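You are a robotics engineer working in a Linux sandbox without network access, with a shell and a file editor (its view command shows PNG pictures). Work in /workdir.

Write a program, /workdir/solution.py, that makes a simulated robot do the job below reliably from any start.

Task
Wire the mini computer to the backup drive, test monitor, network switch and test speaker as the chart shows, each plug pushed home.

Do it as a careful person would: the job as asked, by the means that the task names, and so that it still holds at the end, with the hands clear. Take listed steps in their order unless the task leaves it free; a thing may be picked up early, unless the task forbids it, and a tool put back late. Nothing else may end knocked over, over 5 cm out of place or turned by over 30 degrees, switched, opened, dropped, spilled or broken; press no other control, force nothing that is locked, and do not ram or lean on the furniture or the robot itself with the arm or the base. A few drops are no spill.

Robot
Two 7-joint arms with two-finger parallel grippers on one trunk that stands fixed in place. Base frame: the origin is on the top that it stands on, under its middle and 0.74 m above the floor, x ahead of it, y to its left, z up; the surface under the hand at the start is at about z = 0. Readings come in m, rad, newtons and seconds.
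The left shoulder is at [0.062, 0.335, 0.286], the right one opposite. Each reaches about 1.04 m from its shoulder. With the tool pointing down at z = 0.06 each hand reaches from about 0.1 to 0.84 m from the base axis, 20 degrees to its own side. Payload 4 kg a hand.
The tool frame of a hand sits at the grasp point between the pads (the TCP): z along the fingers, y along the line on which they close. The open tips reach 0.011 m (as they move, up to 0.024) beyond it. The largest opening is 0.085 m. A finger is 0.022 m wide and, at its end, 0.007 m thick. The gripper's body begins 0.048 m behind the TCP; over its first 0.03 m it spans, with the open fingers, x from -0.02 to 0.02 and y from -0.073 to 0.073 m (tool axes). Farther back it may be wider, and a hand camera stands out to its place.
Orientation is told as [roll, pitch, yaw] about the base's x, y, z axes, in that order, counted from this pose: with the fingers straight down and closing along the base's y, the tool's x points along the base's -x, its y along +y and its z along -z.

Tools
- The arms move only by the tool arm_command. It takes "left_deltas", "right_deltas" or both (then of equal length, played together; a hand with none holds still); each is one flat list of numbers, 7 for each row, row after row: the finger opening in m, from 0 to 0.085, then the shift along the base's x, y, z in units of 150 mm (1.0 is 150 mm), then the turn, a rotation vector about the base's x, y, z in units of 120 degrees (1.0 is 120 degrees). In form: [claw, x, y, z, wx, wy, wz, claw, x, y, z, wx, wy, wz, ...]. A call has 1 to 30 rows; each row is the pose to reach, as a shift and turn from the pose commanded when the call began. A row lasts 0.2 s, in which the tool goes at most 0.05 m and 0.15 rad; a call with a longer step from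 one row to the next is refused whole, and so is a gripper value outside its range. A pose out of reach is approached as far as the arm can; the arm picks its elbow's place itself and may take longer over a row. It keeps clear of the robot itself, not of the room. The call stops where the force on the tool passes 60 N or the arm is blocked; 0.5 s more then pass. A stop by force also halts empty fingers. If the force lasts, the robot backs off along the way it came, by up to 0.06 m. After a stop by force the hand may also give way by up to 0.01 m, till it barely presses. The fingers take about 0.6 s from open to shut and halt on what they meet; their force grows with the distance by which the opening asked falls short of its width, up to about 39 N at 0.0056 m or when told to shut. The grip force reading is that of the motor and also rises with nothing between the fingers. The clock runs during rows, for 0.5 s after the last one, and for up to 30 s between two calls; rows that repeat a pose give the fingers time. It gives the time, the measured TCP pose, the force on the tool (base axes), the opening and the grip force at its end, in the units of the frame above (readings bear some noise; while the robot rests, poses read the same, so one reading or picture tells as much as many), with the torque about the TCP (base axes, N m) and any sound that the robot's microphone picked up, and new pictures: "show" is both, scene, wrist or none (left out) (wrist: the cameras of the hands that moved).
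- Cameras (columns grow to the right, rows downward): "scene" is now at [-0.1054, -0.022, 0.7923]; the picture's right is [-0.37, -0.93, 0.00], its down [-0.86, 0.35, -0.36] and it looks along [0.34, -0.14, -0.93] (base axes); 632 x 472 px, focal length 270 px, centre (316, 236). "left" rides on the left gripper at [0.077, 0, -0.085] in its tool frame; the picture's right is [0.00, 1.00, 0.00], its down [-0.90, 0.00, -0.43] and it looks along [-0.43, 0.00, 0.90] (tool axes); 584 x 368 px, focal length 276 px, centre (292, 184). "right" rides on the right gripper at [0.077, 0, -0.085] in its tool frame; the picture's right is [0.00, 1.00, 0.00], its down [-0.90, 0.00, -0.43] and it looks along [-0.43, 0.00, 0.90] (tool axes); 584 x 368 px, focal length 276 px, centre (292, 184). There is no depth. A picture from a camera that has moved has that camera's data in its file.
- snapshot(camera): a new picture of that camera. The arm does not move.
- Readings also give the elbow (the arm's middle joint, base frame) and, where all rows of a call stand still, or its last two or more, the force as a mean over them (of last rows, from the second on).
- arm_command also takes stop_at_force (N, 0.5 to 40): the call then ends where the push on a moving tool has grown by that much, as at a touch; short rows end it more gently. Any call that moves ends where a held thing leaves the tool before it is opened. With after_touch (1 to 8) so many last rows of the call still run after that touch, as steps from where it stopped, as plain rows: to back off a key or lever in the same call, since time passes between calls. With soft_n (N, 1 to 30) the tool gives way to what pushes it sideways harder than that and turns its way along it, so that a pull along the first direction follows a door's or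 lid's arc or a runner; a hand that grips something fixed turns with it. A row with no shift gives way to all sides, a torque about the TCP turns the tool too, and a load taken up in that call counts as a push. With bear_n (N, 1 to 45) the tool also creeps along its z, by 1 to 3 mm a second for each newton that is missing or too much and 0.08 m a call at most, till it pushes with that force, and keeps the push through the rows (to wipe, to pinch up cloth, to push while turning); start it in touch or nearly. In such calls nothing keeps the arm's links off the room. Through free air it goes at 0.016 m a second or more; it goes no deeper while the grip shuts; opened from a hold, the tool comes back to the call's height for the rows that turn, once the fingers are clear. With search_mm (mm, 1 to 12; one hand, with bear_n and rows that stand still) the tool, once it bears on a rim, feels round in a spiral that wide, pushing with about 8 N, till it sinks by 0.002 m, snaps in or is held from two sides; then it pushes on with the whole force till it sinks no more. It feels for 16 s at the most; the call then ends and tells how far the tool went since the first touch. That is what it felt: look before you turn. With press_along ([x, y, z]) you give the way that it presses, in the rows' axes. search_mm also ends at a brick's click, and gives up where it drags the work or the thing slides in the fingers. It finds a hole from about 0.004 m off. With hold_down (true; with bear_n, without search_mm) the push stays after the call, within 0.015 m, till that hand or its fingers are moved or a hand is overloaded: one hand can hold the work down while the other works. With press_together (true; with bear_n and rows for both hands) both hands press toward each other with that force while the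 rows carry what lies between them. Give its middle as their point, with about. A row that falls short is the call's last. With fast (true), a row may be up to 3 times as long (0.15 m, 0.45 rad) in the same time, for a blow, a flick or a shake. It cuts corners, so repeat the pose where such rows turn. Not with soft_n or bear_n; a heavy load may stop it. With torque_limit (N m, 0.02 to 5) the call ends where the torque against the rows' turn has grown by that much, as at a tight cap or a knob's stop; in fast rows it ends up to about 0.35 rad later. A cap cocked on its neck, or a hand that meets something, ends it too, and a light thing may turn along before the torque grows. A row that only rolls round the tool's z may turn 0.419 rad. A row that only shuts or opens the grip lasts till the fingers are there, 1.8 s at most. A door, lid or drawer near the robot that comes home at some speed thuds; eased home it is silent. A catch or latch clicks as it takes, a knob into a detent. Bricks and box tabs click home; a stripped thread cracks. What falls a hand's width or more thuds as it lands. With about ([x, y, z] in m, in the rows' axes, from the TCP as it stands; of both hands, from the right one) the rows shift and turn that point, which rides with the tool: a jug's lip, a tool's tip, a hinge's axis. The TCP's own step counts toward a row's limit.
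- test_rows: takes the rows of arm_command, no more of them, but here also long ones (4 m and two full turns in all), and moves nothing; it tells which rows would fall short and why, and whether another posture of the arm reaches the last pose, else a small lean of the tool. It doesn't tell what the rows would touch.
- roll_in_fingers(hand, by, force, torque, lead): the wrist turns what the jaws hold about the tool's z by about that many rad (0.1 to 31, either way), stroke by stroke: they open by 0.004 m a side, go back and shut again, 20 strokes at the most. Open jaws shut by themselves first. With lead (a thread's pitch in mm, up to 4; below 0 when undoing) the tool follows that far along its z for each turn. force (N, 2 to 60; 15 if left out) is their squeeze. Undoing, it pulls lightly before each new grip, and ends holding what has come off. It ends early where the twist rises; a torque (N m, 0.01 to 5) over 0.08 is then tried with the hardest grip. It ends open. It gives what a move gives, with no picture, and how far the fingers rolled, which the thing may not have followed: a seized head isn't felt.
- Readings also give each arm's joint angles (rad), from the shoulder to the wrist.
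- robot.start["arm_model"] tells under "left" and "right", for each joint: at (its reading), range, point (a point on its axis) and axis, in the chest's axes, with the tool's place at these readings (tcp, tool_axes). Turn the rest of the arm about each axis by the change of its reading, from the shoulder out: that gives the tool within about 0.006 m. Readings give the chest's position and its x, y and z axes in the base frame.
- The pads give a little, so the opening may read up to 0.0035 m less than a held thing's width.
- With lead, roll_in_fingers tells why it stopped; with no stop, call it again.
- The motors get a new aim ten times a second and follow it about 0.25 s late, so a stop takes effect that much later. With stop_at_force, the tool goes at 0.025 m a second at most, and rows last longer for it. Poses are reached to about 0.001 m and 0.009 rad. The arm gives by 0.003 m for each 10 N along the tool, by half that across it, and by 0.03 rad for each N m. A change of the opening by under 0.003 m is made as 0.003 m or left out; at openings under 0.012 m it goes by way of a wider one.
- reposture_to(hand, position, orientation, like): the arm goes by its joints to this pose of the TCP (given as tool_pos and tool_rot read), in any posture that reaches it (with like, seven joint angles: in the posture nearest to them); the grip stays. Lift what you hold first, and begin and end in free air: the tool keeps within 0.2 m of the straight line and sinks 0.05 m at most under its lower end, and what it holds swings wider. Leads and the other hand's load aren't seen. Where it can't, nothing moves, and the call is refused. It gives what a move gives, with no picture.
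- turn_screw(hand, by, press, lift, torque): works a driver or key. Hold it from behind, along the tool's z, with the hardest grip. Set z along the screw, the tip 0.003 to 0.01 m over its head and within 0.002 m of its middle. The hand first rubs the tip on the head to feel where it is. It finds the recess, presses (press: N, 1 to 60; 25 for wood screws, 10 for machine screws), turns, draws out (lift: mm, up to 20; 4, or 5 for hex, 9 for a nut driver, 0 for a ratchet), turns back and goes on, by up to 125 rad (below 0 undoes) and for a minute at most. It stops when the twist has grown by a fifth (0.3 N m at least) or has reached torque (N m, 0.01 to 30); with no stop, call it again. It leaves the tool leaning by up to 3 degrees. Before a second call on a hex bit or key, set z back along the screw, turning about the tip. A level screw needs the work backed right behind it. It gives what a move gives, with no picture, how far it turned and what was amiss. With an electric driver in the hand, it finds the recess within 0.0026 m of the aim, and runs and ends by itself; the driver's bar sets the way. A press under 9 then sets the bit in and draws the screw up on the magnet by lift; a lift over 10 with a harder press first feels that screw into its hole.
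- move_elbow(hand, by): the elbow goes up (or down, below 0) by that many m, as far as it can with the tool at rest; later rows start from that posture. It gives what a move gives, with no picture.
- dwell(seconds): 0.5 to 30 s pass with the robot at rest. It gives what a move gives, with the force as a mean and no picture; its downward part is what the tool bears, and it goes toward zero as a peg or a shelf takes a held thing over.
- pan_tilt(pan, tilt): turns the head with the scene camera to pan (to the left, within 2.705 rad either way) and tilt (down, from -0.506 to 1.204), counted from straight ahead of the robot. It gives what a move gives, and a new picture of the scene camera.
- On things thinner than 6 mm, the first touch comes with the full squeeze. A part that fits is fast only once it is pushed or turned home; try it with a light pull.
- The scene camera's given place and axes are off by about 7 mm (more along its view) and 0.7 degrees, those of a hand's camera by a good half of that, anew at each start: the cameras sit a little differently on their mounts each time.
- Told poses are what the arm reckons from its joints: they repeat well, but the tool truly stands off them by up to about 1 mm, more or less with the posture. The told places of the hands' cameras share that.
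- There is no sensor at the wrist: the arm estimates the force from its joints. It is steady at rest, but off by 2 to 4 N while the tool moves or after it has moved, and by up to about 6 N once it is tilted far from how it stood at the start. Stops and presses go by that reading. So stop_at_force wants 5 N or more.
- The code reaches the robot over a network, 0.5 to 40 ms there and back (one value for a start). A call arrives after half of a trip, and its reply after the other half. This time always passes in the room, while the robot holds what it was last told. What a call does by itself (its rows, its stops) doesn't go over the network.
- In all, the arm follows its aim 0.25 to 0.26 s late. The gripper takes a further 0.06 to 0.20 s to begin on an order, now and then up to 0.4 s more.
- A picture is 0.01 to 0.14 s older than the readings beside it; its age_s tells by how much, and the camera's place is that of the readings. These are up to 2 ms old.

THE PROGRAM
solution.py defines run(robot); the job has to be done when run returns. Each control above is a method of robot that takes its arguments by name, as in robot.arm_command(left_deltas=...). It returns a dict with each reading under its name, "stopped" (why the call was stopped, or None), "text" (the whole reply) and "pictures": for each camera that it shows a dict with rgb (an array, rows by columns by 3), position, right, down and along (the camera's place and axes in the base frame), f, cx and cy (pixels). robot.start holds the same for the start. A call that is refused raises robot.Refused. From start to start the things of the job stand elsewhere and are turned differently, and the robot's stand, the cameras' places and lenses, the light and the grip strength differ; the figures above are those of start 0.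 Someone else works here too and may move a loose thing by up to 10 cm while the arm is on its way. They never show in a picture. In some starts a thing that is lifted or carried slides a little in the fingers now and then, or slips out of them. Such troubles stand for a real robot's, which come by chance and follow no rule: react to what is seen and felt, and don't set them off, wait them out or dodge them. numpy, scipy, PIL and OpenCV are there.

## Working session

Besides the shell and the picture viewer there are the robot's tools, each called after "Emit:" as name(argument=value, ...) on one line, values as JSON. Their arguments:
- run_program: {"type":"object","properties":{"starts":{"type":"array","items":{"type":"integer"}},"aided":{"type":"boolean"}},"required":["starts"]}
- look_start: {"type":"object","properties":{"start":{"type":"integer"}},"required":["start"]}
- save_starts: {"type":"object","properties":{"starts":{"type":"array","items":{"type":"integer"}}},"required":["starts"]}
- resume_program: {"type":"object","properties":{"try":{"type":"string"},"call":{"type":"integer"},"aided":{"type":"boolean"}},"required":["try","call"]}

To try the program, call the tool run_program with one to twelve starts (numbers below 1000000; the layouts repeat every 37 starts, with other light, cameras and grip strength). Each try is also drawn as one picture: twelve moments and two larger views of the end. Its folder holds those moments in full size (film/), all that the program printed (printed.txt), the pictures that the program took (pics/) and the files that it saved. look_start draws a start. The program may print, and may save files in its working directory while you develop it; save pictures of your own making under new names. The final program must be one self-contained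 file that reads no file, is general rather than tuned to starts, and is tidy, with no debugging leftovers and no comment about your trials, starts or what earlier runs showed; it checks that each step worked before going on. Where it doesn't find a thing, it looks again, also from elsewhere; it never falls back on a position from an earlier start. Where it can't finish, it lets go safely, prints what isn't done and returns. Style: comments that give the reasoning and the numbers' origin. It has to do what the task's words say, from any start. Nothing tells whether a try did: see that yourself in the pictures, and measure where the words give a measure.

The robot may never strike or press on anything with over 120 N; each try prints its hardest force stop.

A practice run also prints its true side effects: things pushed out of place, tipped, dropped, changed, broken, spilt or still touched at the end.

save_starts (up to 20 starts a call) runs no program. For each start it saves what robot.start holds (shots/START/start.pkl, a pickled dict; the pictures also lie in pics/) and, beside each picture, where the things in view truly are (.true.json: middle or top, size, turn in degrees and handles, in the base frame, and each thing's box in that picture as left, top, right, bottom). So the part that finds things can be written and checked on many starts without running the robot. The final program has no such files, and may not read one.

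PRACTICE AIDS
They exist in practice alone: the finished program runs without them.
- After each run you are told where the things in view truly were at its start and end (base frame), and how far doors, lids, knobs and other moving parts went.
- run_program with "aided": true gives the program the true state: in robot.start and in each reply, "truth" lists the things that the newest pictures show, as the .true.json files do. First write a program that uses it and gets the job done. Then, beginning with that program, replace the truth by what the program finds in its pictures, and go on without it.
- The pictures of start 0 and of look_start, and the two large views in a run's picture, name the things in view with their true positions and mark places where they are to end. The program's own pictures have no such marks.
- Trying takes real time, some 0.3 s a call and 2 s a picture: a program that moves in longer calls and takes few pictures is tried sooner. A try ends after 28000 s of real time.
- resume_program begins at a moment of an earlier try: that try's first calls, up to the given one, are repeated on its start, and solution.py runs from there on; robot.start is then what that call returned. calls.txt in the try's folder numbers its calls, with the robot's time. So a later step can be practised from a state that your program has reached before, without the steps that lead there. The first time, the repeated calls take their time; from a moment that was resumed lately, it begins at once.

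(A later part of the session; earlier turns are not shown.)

```bash
cd /workdir && ls && wc -l src/*
```

```text
aims.pkl
ba1.py
ba2.py
ba3.py
base.py
build.py
dev.py
dims.py
ed.py
exp_a.py
exp_b.py
exp_c.py
exp_common.py
exp_stop.py
exp_survey.py
exp_wedge.py
faces.py
fing.py
fing2.py
fing3.py
fingers.pkl
harness.py
helds.pkl
kin.py
lg.sh
m.py
m0.pkl
mk.sh
noise.py
off.py
out.txt
pics
probes.py
runs
shots
sm.sh
solution.py
src
src_012
src_016
src_017
start0
t1.py
t10.py
t11.py
t12.py
t13.py
t14.py
t15.py
t16.py
t17.py
t18.py
t19.py
t2.py
t20.py
t21.py
t22.py
t23.py
t3.py
t4.py
t5.py
t6.py
t7.py
t8.py
t9.py
util.py
v
   89 src/10_geometry.py
  154 src/20_arm.py
   43 src/30_facts.py
  117 src/40_camera.py
  148 src/45_print.py
  146 src/50_plugs.py
  132 src/60_bench.py
   75 src/70_grip.py
  147 src/80_find.py
  207 src/82_plan.py
  305 src/84_work.py
 1563 total
```

```bash
cd /workdir && cat src/10_geometry.py src/20_arm.py src/30_facts.py
```

```text
import collections
import contextlib
import copy
import functools
import itertools
import operator

import cv2
import numpy as np
from scipy import ndimage, optimize, spatial
from scipy.spatial.transform import Rotation

inv = np.linalg.inv
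first = operator.itemgetter(0)


class Setback(Exception):
    """A step did not work; the caller looks again and tries anew."""


# ---------------------------------------------------------------- geometry
# Lengths are in m, angles in degrees, poses are 4 x 4 matrices. A plug's frame
# sits in the middle of its body's front, x along the tip and z up. A socket's
# frame is that of a plug pushed home in it. A device's frame lies on the table
# under the middle of its front, x into the device.

def pose(x=0.0, y=0.0, z=0.0, yaw=0.0, lean=0.0, roll=0.0):
    """Positive lean lifts the x axis, so that a hanging hand points ahead."""
    result = np.eye(4)
    result[:3, :3] = Rotation.from_euler("ZXY", [yaw, roll, -lean], degrees=True).as_matrix()
    result[:3, 3] = x, y, z
    return result


DOWN = np.diag([-1.0, 1.0, -1.0, 1.0])  # the tool's axes with the fingers straight down


def place(frame, points):
    return np.asarray(points) @ frame[:3, :3].T + frame[:3, 3]


def heading(frame):
    return np.degrees(np.arctan2(frame[1, 0], frame[0, 0]))


def pitch(frame):
    return np.degrees(np.arcsin(frame[2, 0]))


def distance(a, b):
    return np.linalg.norm(a[:3, 3] - b[:3, 3])


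def turn_between(a, b):
    return Rotation.from_matrix(b[:3, :3] @ a[:3, :3].T).as_rotvec()


def at_height(frame, z):
    result = frame.copy()
    result[2, 3] = z
    return result


def through(stops, step, turn_step=0.13):
    """Poses on straight lines through the stops, at most step (m) and turn_step (rad) apart."""
    way = stops[:1]
    for a, b in zip(stops, stops[1:]):
        turn = turn_between(a, b)
        count = int(max(distance(a, b) / step, np.linalg.norm(turn) / turn_step)) + 1
        shares = np.arange(1, count + 1)[:, None] / count
        poses = np.tile(np.eye(4), (count, 1, 1))
        poses[:, :3, :3] = Rotation.from_rotvec(shares * turn).as_matrix() @ a[:3, :3]
        poses[:, :3, 3] = a[:3, 3] + shares * (b[:3, 3] - a[:3, 3])
        way += list(poses)
    return way


def box(xs, ys, zs):
    return np.array(list(itertools.product(xs, ys, zs)))


def minimize(cost, steps, tolerance):
    """The values near zero at which cost is least, and that cost; steps are the first ones tried."""
    simplex = np.r_[np.zeros((1, len(steps))), np.diag(steps)]
    fit = optimize.minimize(cost, simplex[0], method="Nelder-Mead",
                            options={"initial_simplex": simplex, "xatol": tolerance, "fatol": 1e-3})
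    return fit.x, fit.fun


# -------------------------------------------------------------------- arms
# Link lengths, shoulder and joint ranges as robot.start["arm_model"] gives them.
UPPER_ARM, FOREARM, WRIST_TO_TCP = 0.421, 0.3143, 0.3095
SHOULDER = np.array([0.06, 0.33, 0.286])
JOINT_RANGE = np.array([3.05, 2.2, 3.05, np.inf, 3.05, 2.04, 3.05])
WRIST_REACH = 0.248, 0.725     # from the shoulder: elbow folded, elbow straight
SWIVELS = np.radians(np.arange(-70, 71, 5))
MIRROR = {"left": 1, "right": -1}
OPEN = 0.085
FINGERTIP = 0.024              # how far the nearly shut fingers reach beyond the TCP


def spare_reach(side, tools):
    """How far the wrist is inside the shell that it can reach, for a tool pose or an array of them."""
    reach = np.linalg.norm(tools[..., :3, 3] - WRIST_TO_TCP * tools[..., :3, 2] - SHOULDER * [1, MIRROR[side], 1], axis=-1)
    return np.minimum(reach - WRIST_REACH[0], WRIST_REACH[1] - reach)


def arm_points(side, tool):
    """The shoulder, the elbow at each swivel round the line from there to the wrist, and the wrist."""
    shoulder = SHOULDER * [1, MIRROR[side], 1]
    wrist = tool[:3, 3] - WRIST_TO_TCP * tool[:3, 2]
    reach = np.linalg.norm(wrist - shoulder)
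    axis = (wrist - shoulder) / reach
    sideways = np.array([-axis[1], axis[0], 0]) / np.hypot(*axis[:2])
    outward = np.outer(np.cos(SWIVELS), np.cross(axis, sideways)) + np.outer(np.sin(SWIVELS), sideways)
    along = min((UPPER_ARM ** 2 - FOREARM ** 2 + reach ** 2) / (2 * reach), UPPER_ARM)
    return shoulder, shoulder + along * axis + np.sqrt(UPPER_ARM ** 2 - along ** 2) * outward, wrist


def postures(side, tool):
    """Joint angles that reach a tool pose, and a cost for each set of them.

    There are four sets for each swivel: shoulder and wrist each bent this way or that.
    """
    mirror = MIRROR[side]
    shoulder, elbow, wrist = arm_points(side, tool)
    upper, fore = (elbow - shoulder) / UPPER_ARM, (wrist - elbow) / FOREARM
    hinge = np.cross(upper, fore)
    hinge /= np.linalg.norm(hinge, axis=1)[:, None]

    def link(direction):
        return Rotation.from_matrix(np.stack([np.cross(hinge, direction), hinge, direction], axis=2))

    def both_ways(angles):
        return angles, angles * [1, -1, 1] - np.pi * np.sign(angles) * [1, 0, 1]

    flange = Rotation.from_matrix(tool[:3, :3] * [-1, -1, 1])
    shoulders = both_ways(link(upper).as_euler("ZYZ"))
    wrists = both_ways((link(fore).inv() * flange).as_euler("ZYZ"))
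    bend = np.arccos((upper * fore).sum(1))
    joints = np.vstack([np.c_[s, bend, w] for s in shoulders for w in wrists])
    joints *= [-mirror, 1, mirror, 1, mirror, 1, mirror]
    margin = (JOINT_RANGE - np.abs(joints)).min(1)
    # Best is an upright elbow, an untwisted arm, and room to every limit.
    cost = np.tile(4 * SWIVELS ** 2, 4) + 0.05 * (joints[:, 2] ** 2 + joints[:, 4] ** 2)
    cost += 20 * np.clip(0.45 - margin, 0, None) ** 2 + 2 * np.exp(-spare_reach(side, tool) / 0.012)
    # A wall may stand close by on the left: the elbow keeps to its shoulder's line or the hand's.
    by_wall = np.tile(elbow[:, 1] > max(SHOULDER[1] + 0.03, tool[1, 3] + 0.05), 4)
    allowed = (margin > 0.1) & ~by_wall
    return joints[allowed], cost[allowed]


def route(hand, stops):
    """The cost of going straight from stop to stop, and the posture to begin in.

    The last joint cannot turn through the back of its range, so the first
    posture decides whether the rest of the way can be gone.
    """
    way = through(stops, 0.05, 0.25)
    if spare_reach(hand.side, np.array(way)).min() < 0:
        return np.inf, hand.joints
    later, total = postures(hand.side, way[-1])
    for tool in way[-2::-1]:
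        joints, cost = postures(hand.side, tool)
        jump = np.abs(joints[:, None] - later[None]).max(2)
        cost += (total + np.where(jump < 0.8, 2 * jump ** 2, np.inf)).min(1, initial=np.inf)
        later, total = joints[cost < np.inf], cost[cost < np.inf]
    total = total / len(way) + 0.03 * np.abs(later - hand.joints).max(1)
    # Bending the wrist the other way would swing the hand too wide.
    return min(((cost, joints) for cost, joints in zip(total, later) if joints[5] > 0),
               key=first, default=(np.inf, hand.joints))


def hull(opening):
    """Points on the outside of a hand, in its tool frame."""
    half = opening / 2
    sections = [  # from z, to z, least x, most x, half width
        (FINGERTIP, -0.01, -0.011, 0.011, half + 0.009),
        (-0.01, -0.02, -0.0135, 0.0135, half + 0.02),
        (-0.02, -0.078, -0.02, 0.02, 0.06 + half / 3),
        (-0.081, -0.3, -0.056, 0.056, 0.056),       # the base and the wrist, as felt against an edge
        (-0.07, -0.11, 0.05, 0.1, 0.045)]           # the camera
    return np.array([point for z0, z1, x0, x1, y in sections for point in itertools.product(
        (x0, x1), np.linspace(-y, y, 5), np.linspace(z0, z1, int((z0 - z1) / 0.012) + 2))])


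class Hand:
    """One arm, with its readings and the pose that it was last told."""

    def __init__(self, robot, side):
        self.robot, self.side = robot, side
        self.mount = None    # the camera in the tool frame, once it has been measured
        self._read(robot.start)
        self.told, self.told_opening = self.at, OPEN

    def _read(self, reply):
        self.reply = reply
        self.at = np.eye(4)
        self.at[:3, :3] = Rotation.from_euler("xyz", reply[self.side + "_tool_rot"]).as_matrix() @ DOWN[:3, :3]
        self.at[:3, 3] = reply[self.side + "_tool_pos"]
        self.force = np.array(reply[self.side + "_ft_force"])
        self.opening = reply[self.side + "_opening"]
        self.joints = np.array(reply[self.side + "_joint angles"])

    def _rows(self, way):
        return {self.side + "_deltas": [float(value) for tool in way for value in (
            self.told_opening, *(tool[:3, 3] - self.told[:3, 3]) / 0.15,
            *turn_between(self.told, tool) / np.radians(120))]}

    def move(self, *stops, opening=None, step=0.04, rest=0, look=False, **guard):
        """Goes straight through the stops and rests for some rows; tells whether it arrived."""
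        if opening is not None:
            self.told_opening = min(opening, OPEN)
        stops = [self.told, *stops]
        way = through(stops, step)[1:] + stops[-1:] * rest
        for done in range(0, len(way), 30):
            part = way[done:done + 30]
            show = {"show": "wrist"} if look and done + 30 >= len(way) else {}
            self._read(self.robot.arm_command(**self._rows(part), **show, **guard))
            if self.reply["stopped"] or "out of reach" in self.reply["text"]:
                self.told = self.at    # the robot, too, goes on from where it got
                return False
            self.told = part[-1]
        return True

    def go(self, *stops, **options):
        if not self.move(*stops, **options):
            raise Setback(f"the {self.side} arm was stopped on its way")

    def reposture(self, tool, joints):
        """Goes to a pose in free air, in the posture nearest to these joint angles."""
        ahead = pose(0.45, 0.2 * MIRROR[self.side], 0.35) @ DOWN      # a way round the arm's own base
        for stops in ([tool], [ahead, tool]):
            with contextlib.suppress(self.robot.Refused):
                for stop in stops:
                    angles = Rotation.from_matrix((stop @ DOWN)[:3, :3]).as_euler("xyz")
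                    self._read(self.robot.reposture_to(hand=self.side, position=stop[:3, 3].tolist(),
                                                       orientation=angles.tolist(), like=joints.tolist()))
                    self.told = self.at if self.reply["stopped"] else stop
                return
        self.go(tool)       # in the present posture, then


# ------------------------------------------------------ the things of the job
# Sizes as measured in close pictures of the hand cameras.
# A lead is stiff and keeps the shape of a U, whose bottom lies a depth behind the bodies' fronts.
# Its tint is the mix of red, green and blue that sets it off from grey.
Lead = collections.namedtuple("Lead", "width height tip tip_width tip_height depth tint")
LEADS = {"white": Lead(0.017, 0.011, 0.009, 0.012, 0.0045, 0.1, (0.6, 0.6, 0.6)),
         "red": Lead(0.021, 0.012, 0.009, 0.014, 0.0045, 0.14, (1, -0.5, -0.5)),
         "yellow": Lead(0.014, 0.013, 0.013, 0.0117, 0.008, 0.1, (0.5, 0.5, -1)),
         "green": Lead(0.011, 0.011, 0.014, 0.0035, 0.0035, 0.14, (-0.5, 1, -0.5))}
BODY = 0.030            # length of every plug's body
CABLE = 0.004           # thickness of every cable
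SOCKET_HEIGHT, LABEL_HEIGHT, NAME_HEIGHT = 0.036, 0.052, 0.011

# A socket: its lead, its place to the left of the front's middle, its label's type size.
Socket = collections.namedtuple("Socket", "lead left type_size")
# A device: the name on its front with its type size, +1 for light print and -1 for dark,
# its sockets by label, and its solid parts as (front, back, width, top).
Device = collections.namedtuple("Device", "name type_size ink sockets boxes")
DEVICES = {
    "computer": Device("MINI COMPUTER", 0.0107, -1, {
        "USB 1": Socket("white", 0.094, 0.0091), "USB 2": Socket("white", 0.062, 0.0091),
        "VIDEO": Socket("red", 0.022, 0.0086), "OUT": Socket("green", -0.018, 0.0108),
        "MIC": Socket("green", -0.050, 0.0108), "LAN": Socket("yellow", -0.088, 0.0108)},
        [(0, 0.12, 0.232, 0.064)]),
    "drive": Device("BACKUP DRIVE", 0.0077, 1, {"USB": Socket("white", 0, 0.0108)},
                    [(0, 0.12, 0.072, 0.11)]),
    "monitor": Device("TEST MONITOR", 0.0108, 1, {"VIDEO": Socket("red", 0, 0.0086)},
                      [(0, 0.12, 0.164, 0.062), (0.07, 0.12, 0.2, 0.202)]),
    "switch": Device("NETWORK SWITCH", 0.0093, 1, {
        str(n + 1): Socket("yellow", 0.048 - 0.032 * n, 0.0108) for n in range(4)},
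        [(0, 0.12, 0.132, 0.062)]),
    "speaker": Device("TEST SPEAKER", 0.0102, 1, {"IN": Socket("green", 0, 0.0108)},
                      [(0, 0.12, 0.092, 0.15)])}


class End(collections.namedtuple("End", "device label")):
    """A socket that is to take one end of a lead."""

    @property
    def colour(self):
        return DEVICES[self.device].sockets[self.label].lead
```

```bash
cd /workdir && cat src/50_plugs.py src/60_bench.py src/70_grip.py
```

```text
# ---------------------------------------------------------------- the plugs
def body_corners(colour):
    lead = LEADS[colour]
    return box((-BODY, 0), (-lead.width / 2, lead.width / 2), (-lead.height / 2, lead.height / 2))


def colour_maps(view):
    """For each lead, how much each pixel has its colour, from 0 to 1."""
    soft = blur(view.rgb, 0.6)
    # Nearly all that is in sight is grey, which tells the camera's colour cast.
    cast = np.median((soft / (soft.mean(2, keepdims=True) + 1))[view.grey > np.median(view.grey)], axis=0)
    red, green, blue = np.moveaxis(soft / cast, 2, 0)
    brightest = np.maximum.reduce([red, green, blue]) + 8
    # White shows only against the table next to it, which lies in the same shadow.
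    table = cv2.medianBlur(np.where(view.free > 0, view.grey, np.median(view.grey)).astype(np.uint8), 91)
    strengths = {"red": ((red - green - np.abs(green - blue)) / brightest, 0.4),
                 "yellow": ((np.minimum(red, green) - blue) / brightest, 0.35),
                 "green": ((green - np.maximum(red, blue)) / brightest, 0.3),
                 "white": (np.minimum.reduce([red, green, blue]) / (table + 5.0) - 1, 0.25)}
    # Scaled to the strongest pixel near by, but to no less than a weak plug, an edge lies at 0.5.
    return {colour: (view.free * np.clip(strength / np.maximum(
        0.9 * cv2.dilate(strength, np.ones((9, 9))), weak), 0, 1)).astype(np.float32)
        for colour, (strength, weak) in strengths.items()}


def root_corners():
    """The cone, 8 mm thick at the body and 5 mm at its end, in which the cable leaves a plug."""
    turns = np.linspace(0, 2 * np.pi, 8, endpoint=False)
    return np.array([(x, radius * np.cos(turn), radius * np.sin(turn))
                     for x, radius in ((-BODY, 0.004), (-BODY - 0.012, 0.0025)) for turn in turns])


def beyond_outline(corners, pixels):
    """How far pixels lie outside the convex outline round these corners; below 0 inside it."""
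    outline = cv2.convexHull(corners.astype(np.float32))[:, 0]
    sides = np.roll(outline, -1, axis=0) - outline
    normals = sides[:, ::-1] * [1, -1] / np.linalg.norm(sides, axis=1)[:, None]
    return (pixels @ normals.T - (outline * normals).sum(1)).max(-1)


def plug_match(view, share, colour, frame):
    """How well a patch of colour fills a plug's outline there and stops at it: 1 at best."""
    corners = body_corners(colour)
    if colour == "white":      # only its top is lighter than the table
        corners = corners[corners[:, 2] > 0]
    body, root = view.pixels(place(frame, corners)), view.pixels(place(frame, root_corners()))
    low, high = np.r_[body, root].min(0).astype(int) - 6, np.r_[body, root].max(0).astype(int) + 7
    grid = np.dstack(np.meshgrid(np.arange(low[0], high[0]), np.arange(low[1], high[1])))
    outside = np.minimum(beyond_outline(body, grid), beyond_outline(root, grid))
    inner = np.clip(0.5 - outside / 1.5, 0, 1)
    around = np.clip(5 - outside, 0, 1) - inner
    # Where the rim is out of sight, the patch may well go on.
    seen = sample(share, grid)
    spilt = seen + 1 - sample(view.free, grid)
    return (seen * inner).sum() / inner.sum() - (spilt * around).sum() / around.sum()


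def fit_lying(view, share, colour, frame):
    """Refines the pose of a plug that lies on the table; gives the pose and the match."""
    def moved(values):
        return frame @ pose(values[0] / 1000 - BODY / 2, values[1] / 1000, yaw=values[2]) @ pose(BODY / 2)

    values, cost = minimize(lambda v: -plug_match(view, share, colour, moved(v)), [1.5, 1.5, 5], 0.1)
    return moved(values), -cost


@functools.lru_cache(None)
def body_from_above(colour, yaw):
    """Weights on a 1 mm grid: for a plug's body, against what is round it."""
    rows, columns = np.mgrid[-24:25, -24:25] * 0.001
    along, across, _ = np.moveaxis(place(pose(yaw=-yaw), np.dstack([columns, rows, 0 * rows])), 2, 0)
    outside = np.maximum(np.abs(along) - BODY / 2, np.abs(across) - LEADS[colour].width / 2)
    body, around = outside < 0, (outside > 0.001) & (outside < 0.006)
    return (body / body.sum() - around / around.sum()).astype(np.float32)


def table_map(view, image, middle, z, reach):
    """A square of the level plane at height z on a 1 mm grid; columns go along x, rows along y."""
    return view.flatten(image, middle, (-reach / 1000, -reach / 1000, z - middle[2, 3]),
                        (0.001, 0, 0), (0, 0.001, 0), (2 * reach + 1, 2 * reach + 1))


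def cable_behind(view, share, frame):
    """How much of the first 25 mm behind a plug has its colour: that tells its rear from its tip."""
    spots = box(-BODY - np.linspace(0.004, 0.025, 8), np.linspace(-0.005, 0.005, 11), [0]).reshape(8, 11, 3)
    return sample(share, view.pixels(place(frame, spots))).max(1).mean()


def find_plugs(view, share, colour, around, reach):
    """The plugs of a colour that lie within reach (mm) of a place, as (pose, match), best first."""
    z = LEADS[colour].height / 2
    middle = pose(*around[:2, 3], z)
    flat = table_map(view, share, middle, 2 * z if colour == "white" else z, reach + 36)
    thick = blur(flat, 4)[36:-36, 36:-36]      # bodies stay strong in it, cables fade
    found = []
    while thick.max() > 0.55 and len(found) < 12:
        row, column = np.unravel_index(thick.argmax(), thick.shape)
        cv2.circle(thick, (int(column), int(row)), 16, 0, -1)
        patch = flat[row:row + 73, column:column + 73]
        yaws = range(-90, 90, 10)
        scores = np.array([cv2.matchTemplate(patch, body_from_above(colour, yaw), cv2.TM_CCORR) for yaw in yaws])
        turn, dy, dx = np.unravel_index(scores.argmax(), scores.shape)
        guess = middle @ pose((column + dx - 12 - reach) / 1000, (row + dy - 12 - reach) / 1000,
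                              yaw=yaws[turn]) @ pose(BODY / 2)
        ends = [fit_lying(view, share, colour, end) for end in (guess, guess @ pose(-BODY, yaw=180))]
        found.append(max(ends, key=lambda fit: fit[1] + 0.2 * cable_behind(view, share, fit[0])))
    plugs = []
    for frame, match in sorted(found, key=lambda item: -item[1]):
        centre = frame @ pose(-BODY / 2)
        if all(distance(centre, other @ pose(-BODY / 2)) > 0.012 for other, _ in plugs):
            plugs.append((frame, match))
    return plugs


def slide_in_fingers(view, colour, held):
    """How far a plug between the fingers lies ahead of its supposed pose in the tool frame, and how it is pitched.

    Three edges show: the body's upper front and lower rear edges as changes of
    colour, the latter only beside the cable, and the upper rear edge as a glint.
    """
    lead = LEADS[colour]
    slope = np.gradient(np.log(blur(view.rgb, 0.7) + 40), axis=0)     # towards the tip
    tint, light = slope @ np.float32(lead.tint), slope.mean(2)
    # A white rear in shadow passes for the table and would seem raised; but that lead lies lowest.
    shifts, leans = np.arange(-0.02, 0.014, 0.00025), np.arange(-5 if colour == "white" else -24, 24.1, 0.5)
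    # The front stays at its height while a cable lifts the rear or weighs it down.
    turns = [pose(-0.004, lean=lean) @ pose(0.004) for lean in leans]

    def along_edge(image, x, side, across):
        edge = box([x], np.multiply(across, lead.width), [side * lead.height / 2])
        points = np.array([place(turn, edge) for turn in turns])[:, None] + np.outer(shifts, [1, 0, 0])[:, None]
        strength = sample(image, view.pixels(place(view.tool @ held, points))).mean(2)
        return ndimage.gaussian_filter1d(np.clip(strength, 0, None), 2, axis=1)

    # The glint may be lost on either of its sides, and the lower edge of white altogether.
    middle, beside = np.linspace(-0.3, 0.3, 7), [-0.42, -0.38, -0.34, 0.34, 0.38, 0.42]
    glint = along_edge(-light, -BODY, 1, middle) + along_edge(light, -BODY - 0.0012, 1, middle)
    rear = along_edge(tint, -BODY + 0.0006, -1, beside) + 0.03 * (colour == "white")
    match = np.cbrt(along_edge(-tint, 0, 1, middle) * np.clip(glint + 0.015, 0, 0.1) * rear)
    if match.max() < 0.03:      # a plug gives 0.055 or more
        raise Setback("the plug does not show between the fingers")
    match /= 1 + (leans[:, None] / 45) ** 2 + (shifts / 0.025) ** 2     # small slides are the likelier
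    # Seen from far behind, shift and pitch look much alike, so the shift is that of a level plug.
    return shifts[match[leans == 0].argmax()], leans[match.max(1).argmax()]


# ----------------------------------------------------- moving about the bench
SAFE_HEIGHT = 0.27   # the monitor is 0.2 high, and a change of posture may sink by 0.05
TOUCH = 14           # N: low moves stop at this, well above the 6 N by which the reading may err
# With a wall to its left, the left arm waits high enough for the right one to work under it.
PARKED = {"left": pose(0.48, 0.28, 0.62, lean=45) @ pose(yaw=35) @ DOWN,
          "right": pose(0.12, -0.85, 0.42, yaw=-45) @ DOWN}


@functools.lru_cache(None)
def robot_around(side):
    """Points along the middle of what a working hand must keep off: the bases, the head's post, the parked arm."""
    other = "right" if side == "left" else "left"
    shoulder, elbows, wrist = arm_points(other, PARKED[other])
    lines = [((x, y, 0), (x, y, top)) for x, y, top in ((0.06, 0.33, 0.29), (0.06, -0.33, 0.29), (-0.02, 0, 0.8))]
    lines += itertools.pairwise([shoulder, elbows[len(elbows) // 2], wrist, PARKED[other][:3, 3]])
    return spatial.KDTree(np.concatenate([np.linspace(a, b, 30) for a, b in lines]))


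def way_down(hand, tool):
    """From safe height, nearer to the arm's own side where it reaches well, down to a pose."""
    top = at_height(tool, max(SAFE_HEIGHT, tool[2, 3]))
    top[:2, 3] += 0.3 * ([0.32, 0.15 * MIRROR[hand.side]] - top[:2, 3])
    return [top, at_height(tool, max(0.16, tool[2, 3])), tool]


def cheapest(options, cost):
    """The (cost, option) with the least sum of its own penalty and cost(option); infinite if none will do."""
    best = np.inf, None
    for penalty, option in sorted(options, key=first):
        if penalty >= best[0]:
            break
        total = penalty + cost(option)
        if total < best[0]:
            best = total, option
    return best


class Bench:
    """The two hands, of which one works while the other stands aside, and the devices found."""

    def __init__(self, robot):
        self.robot = robot
        self.hands = [Hand(robot, side) for side in MIRROR]
        self.devices = {}       # their poses by name
        self.seated = set()     # the ends whose plugs are in their sockets
        self.home = set()       # those of them that are pushed home
        self.parked = set()

    def socket(self, end):
        return self.devices[end.device] @ pose(0, DEVICES[end.device].sockets[end.label].left, SOCKET_HEIGHT)

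    def solids(self):
        """What stands in a hand's way, as a frame on the table with front, back, width and top."""
        for name, frame in self.devices.items():
            for solid in DEVICES[name].boxes:
                yield frame, *solid
        for end in self.home:
            yield at_height(self.socket(end), 0), -BODY - 0.012, 0, LEADS[end.colour].width, SOCKET_HEIGHT + 0.007

    def in_solid(self, points, margin):
        for frame, front, back, width, top in self.solids():
            x, y, z = place(inv(frame), points).T
            if np.any((x > front - margin) & (x < back) & (np.abs(y) < width / 2 + margin) & (z < top + margin)):
                return True
        return False

    def collides(self, hand, stops, opening):
        outside = hull(opening)
        points = np.concatenate([place(tool, outside) for tool in through(stops, 0.03, 0.2)])
        # The robot's parts are about 0.05 m in radius.
        return self.in_solid(points, 0.001) or robot_around(hand.side).query(points, distance_upper_bound=0.065)[0].min() < 1

    def cost(self, hand, stops, opening, in_touch=()):
        """How awkward it is to come down to the first stop and go on through the others."""
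        stops = way_down(hand, stops[0]) + stops[1:]
        cost = route(hand, stops + list(in_touch))[0]
        if cost == np.inf or self.collides(hand, stops, opening):
            return np.inf
        return cost + 0.2 * (hand in self.parked)

    def rise(self, hand):
        """Lifts a hand above the devices: only there may its arm swing into another posture."""
        for aside in (pose(), pose(-0.03, 0.06 * MIRROR[hand.side]), pose(-0.03, -0.06 * MIRROR[hand.side])):
            if hand.told[2, 3] < SAFE_HEIGHT - 0.02:
                hand.move(*(aside @ stop for stop in way_down(hand, hand.told)[1::-1]))
        if hand.told[2, 3] < SAFE_HEIGHT - 0.02:
            raise Setback(f"the {hand.side} arm cannot rise")

    def park(self, hand):
        if hand not in self.parked:
            self.rise(hand)
            hand.reposture(PARKED[hand.side], route(hand, [PARKED[hand.side]])[1])
            self.parked.add(hand)

    def bring(self, hand, stops, opening):
        """Brings an empty hand to the first stop, in a posture that suits the others too, and looks."""
        for other in self.hands:
            if other is not hand:
                self.park(other)
        self.parked.discard(hand)
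        self.rise(hand)
        down = way_down(hand, stops[0])
        hand.reposture(down[0], route(hand, down + stops[1:])[1])
        hand.go(down[1], opening=opening)
        hand.go(down[2], rest=2, look=True, stop_at_force=TOUCH)
        return View(hand)

    def look_at(self, target, lean, depth):
        """A view with the target in its middle, that far from an open hand's camera."""
        middle = pose(*CAMERA_PLACE + depth * CAMERA_AXIS)
        options = [((less / 12) ** 2 + (roll / 20) ** 2,
                    (hand, [target @ pose(lean=lean - less, roll=roll) @ DOWN @ inv(middle)], OPEN))
                   for hand in self.hands for less in (0, 10, 20, 30) for roll in (0, -15, 15, -30, 30)]
        _, best = cheapest(options, lambda option: self.cost(*option))
        if best is None:
            raise Setback("no hand can look there")
        return self.bring(*best)

    def calibrate(self, hand):
        """Measures the camera's mount, with the hand leant back so that only the table is behind its pads."""
        views = []
        for x, y in itertools.product((0.24, 0.21, 0.27), (0.06, 0.10, 0.14)):
            tool = pose(x, y * MIRROR[hand.side], 0.09, lean=-25) @ DOWN
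            if views:
                hand.go(tool, rest=2, look=True)
            views.append(View(hand) if views else self.bring(hand, [tool], OPEN))
            hand.mount = fit_mount(views) if len(views) > 1 else None
            if hand.mount is not None:
                return
        raise Setback(f"the {hand.side} camera does not show the pads clearly")


# ----------------------------------------------------------- ways to hold a plug
CARRY_HEIGHT = 0.075    # of a carried plug: the fingertips pass over plugs that are in their sockets
HOVER = 0.06            # from this far above its grip a hand sees a plug clear of its fingers
APPROACH = 0.015        # from this far before the socket, it shows between the fingers


def on_socket(frame):
    """Whether a plug's pose is at the height of the sockets rather than on the table."""
    return frame[2, 3] > SOCKET_HEIGHT / 2


class Grip(collections.namedtuple("Grip", "hand colour lean back clearance gap")):
    """The pads' middle is back from the body's front; the fingertips keep a clearance to the table
    and come down a gap away from the body."""

    @property
    def tool(self):
        """The tool's pose in the plug's frame."""
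        lean = np.radians(self.lean)
        # The fingertips are 22 mm wide, with corners rounded by 4 mm.
        below_axis = LEADS[self.colour].height / 2 - self.clearance - 0.007 * abs(np.sin(lean))
        return pose(-self.back, lean=self.lean) @ DOWN @ pose(z=below_axis / np.cos(lean) - FINGERTIP)

    @property
    def opening(self):
        return LEADS[self.colour].width + 2 * self.gap

    def crowding(self, plug, covered):
        """How many cables' worth of the covered table points (1 mm apart) lie in the fingers' way."""
        x, y, _ = place(inv(plug), covered).T
        swept = (np.abs(x + self.back) < 0.013) & (np.abs(y) < self.opening / 2 + 0.009)
        # High fingertips pass over cables that lie on the table, but not over hanging ones or over plugs.
        return swept.sum() / 50 * (0.3 if self.clearance > 0.004 else 1) + 2 * np.any(covered[swept, 2] > CABLE)


def grips(hand, colour, start, target, by_cable):
    """The grips worth trying on a way, each with a penalty for how far it is from the best one.

    A plug that is only to be moved may also be taken by the cable behind it.
    """
    if on_socket(start) or on_socket(target):
        # The pads stay behind the body's front, and reach as far below its axis as they can.
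        choices = range(-10, 31, 5), (0.020, 0.025, 0.015), (-0.003 if on_socket(start) else 0.001,)
    else:
        choices = range(-40, 41, 10), (0.015, 0.024, 0.006), (0.001, 0.0052)
    for lean, back, clearance, gap in itertools.product(*choices, (0.007, 0.0035)):
        penalty = ((lean - 7) / 22) ** 2 + 0.3 * (back != choices[1][0]) + 0.5 * (clearance > 0.001)
        yield penalty + 0.3 * (gap < 0.007), Grip(hand, colour, lean, back, clearance, gap)
    for lean in choices[0] if by_cable and not on_socket(start) else ():
        yield ((lean - 7) / 22) ** 2 + 2.5, Grip(hand, colour, lean, BODY + 0.028, 0.001, 0.005)


class Leg(collections.namedtuple("Leg", "grip start target detour")):
    """A plug's way from one pose to another in one grip; the detour keeps it off the devices."""

    @property
    def way(self):
        """The plug's stops: it leaves backwards, as it may touch a device, and enters a socket straight."""
        last = [self.target]
        if on_socket(self.target):
            if on_socket(self.start):
                return [self.start, self.target]
            last.insert(0, self.target @ pose(-LEADS[self.grip.colour].tip - APPROACH))
        high = [at_height(self.start @ pose(-0.012), CARRY_HEIGHT), at_height(last[0], CARRY_HEIGHT)]
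        if self.detour:
            high[1:1] = [pose(-self.detour) @ frame for frame in high]
        return [self.start, *high, *last]


def tool_stops(legs):
    """The tool's stops from above the plug to the end of the last leg."""
    stops = [frame @ leg.grip.tool for leg in legs for frame in leg.way]
    return [pose(z=HOVER) @ stops[0], *stops]
```

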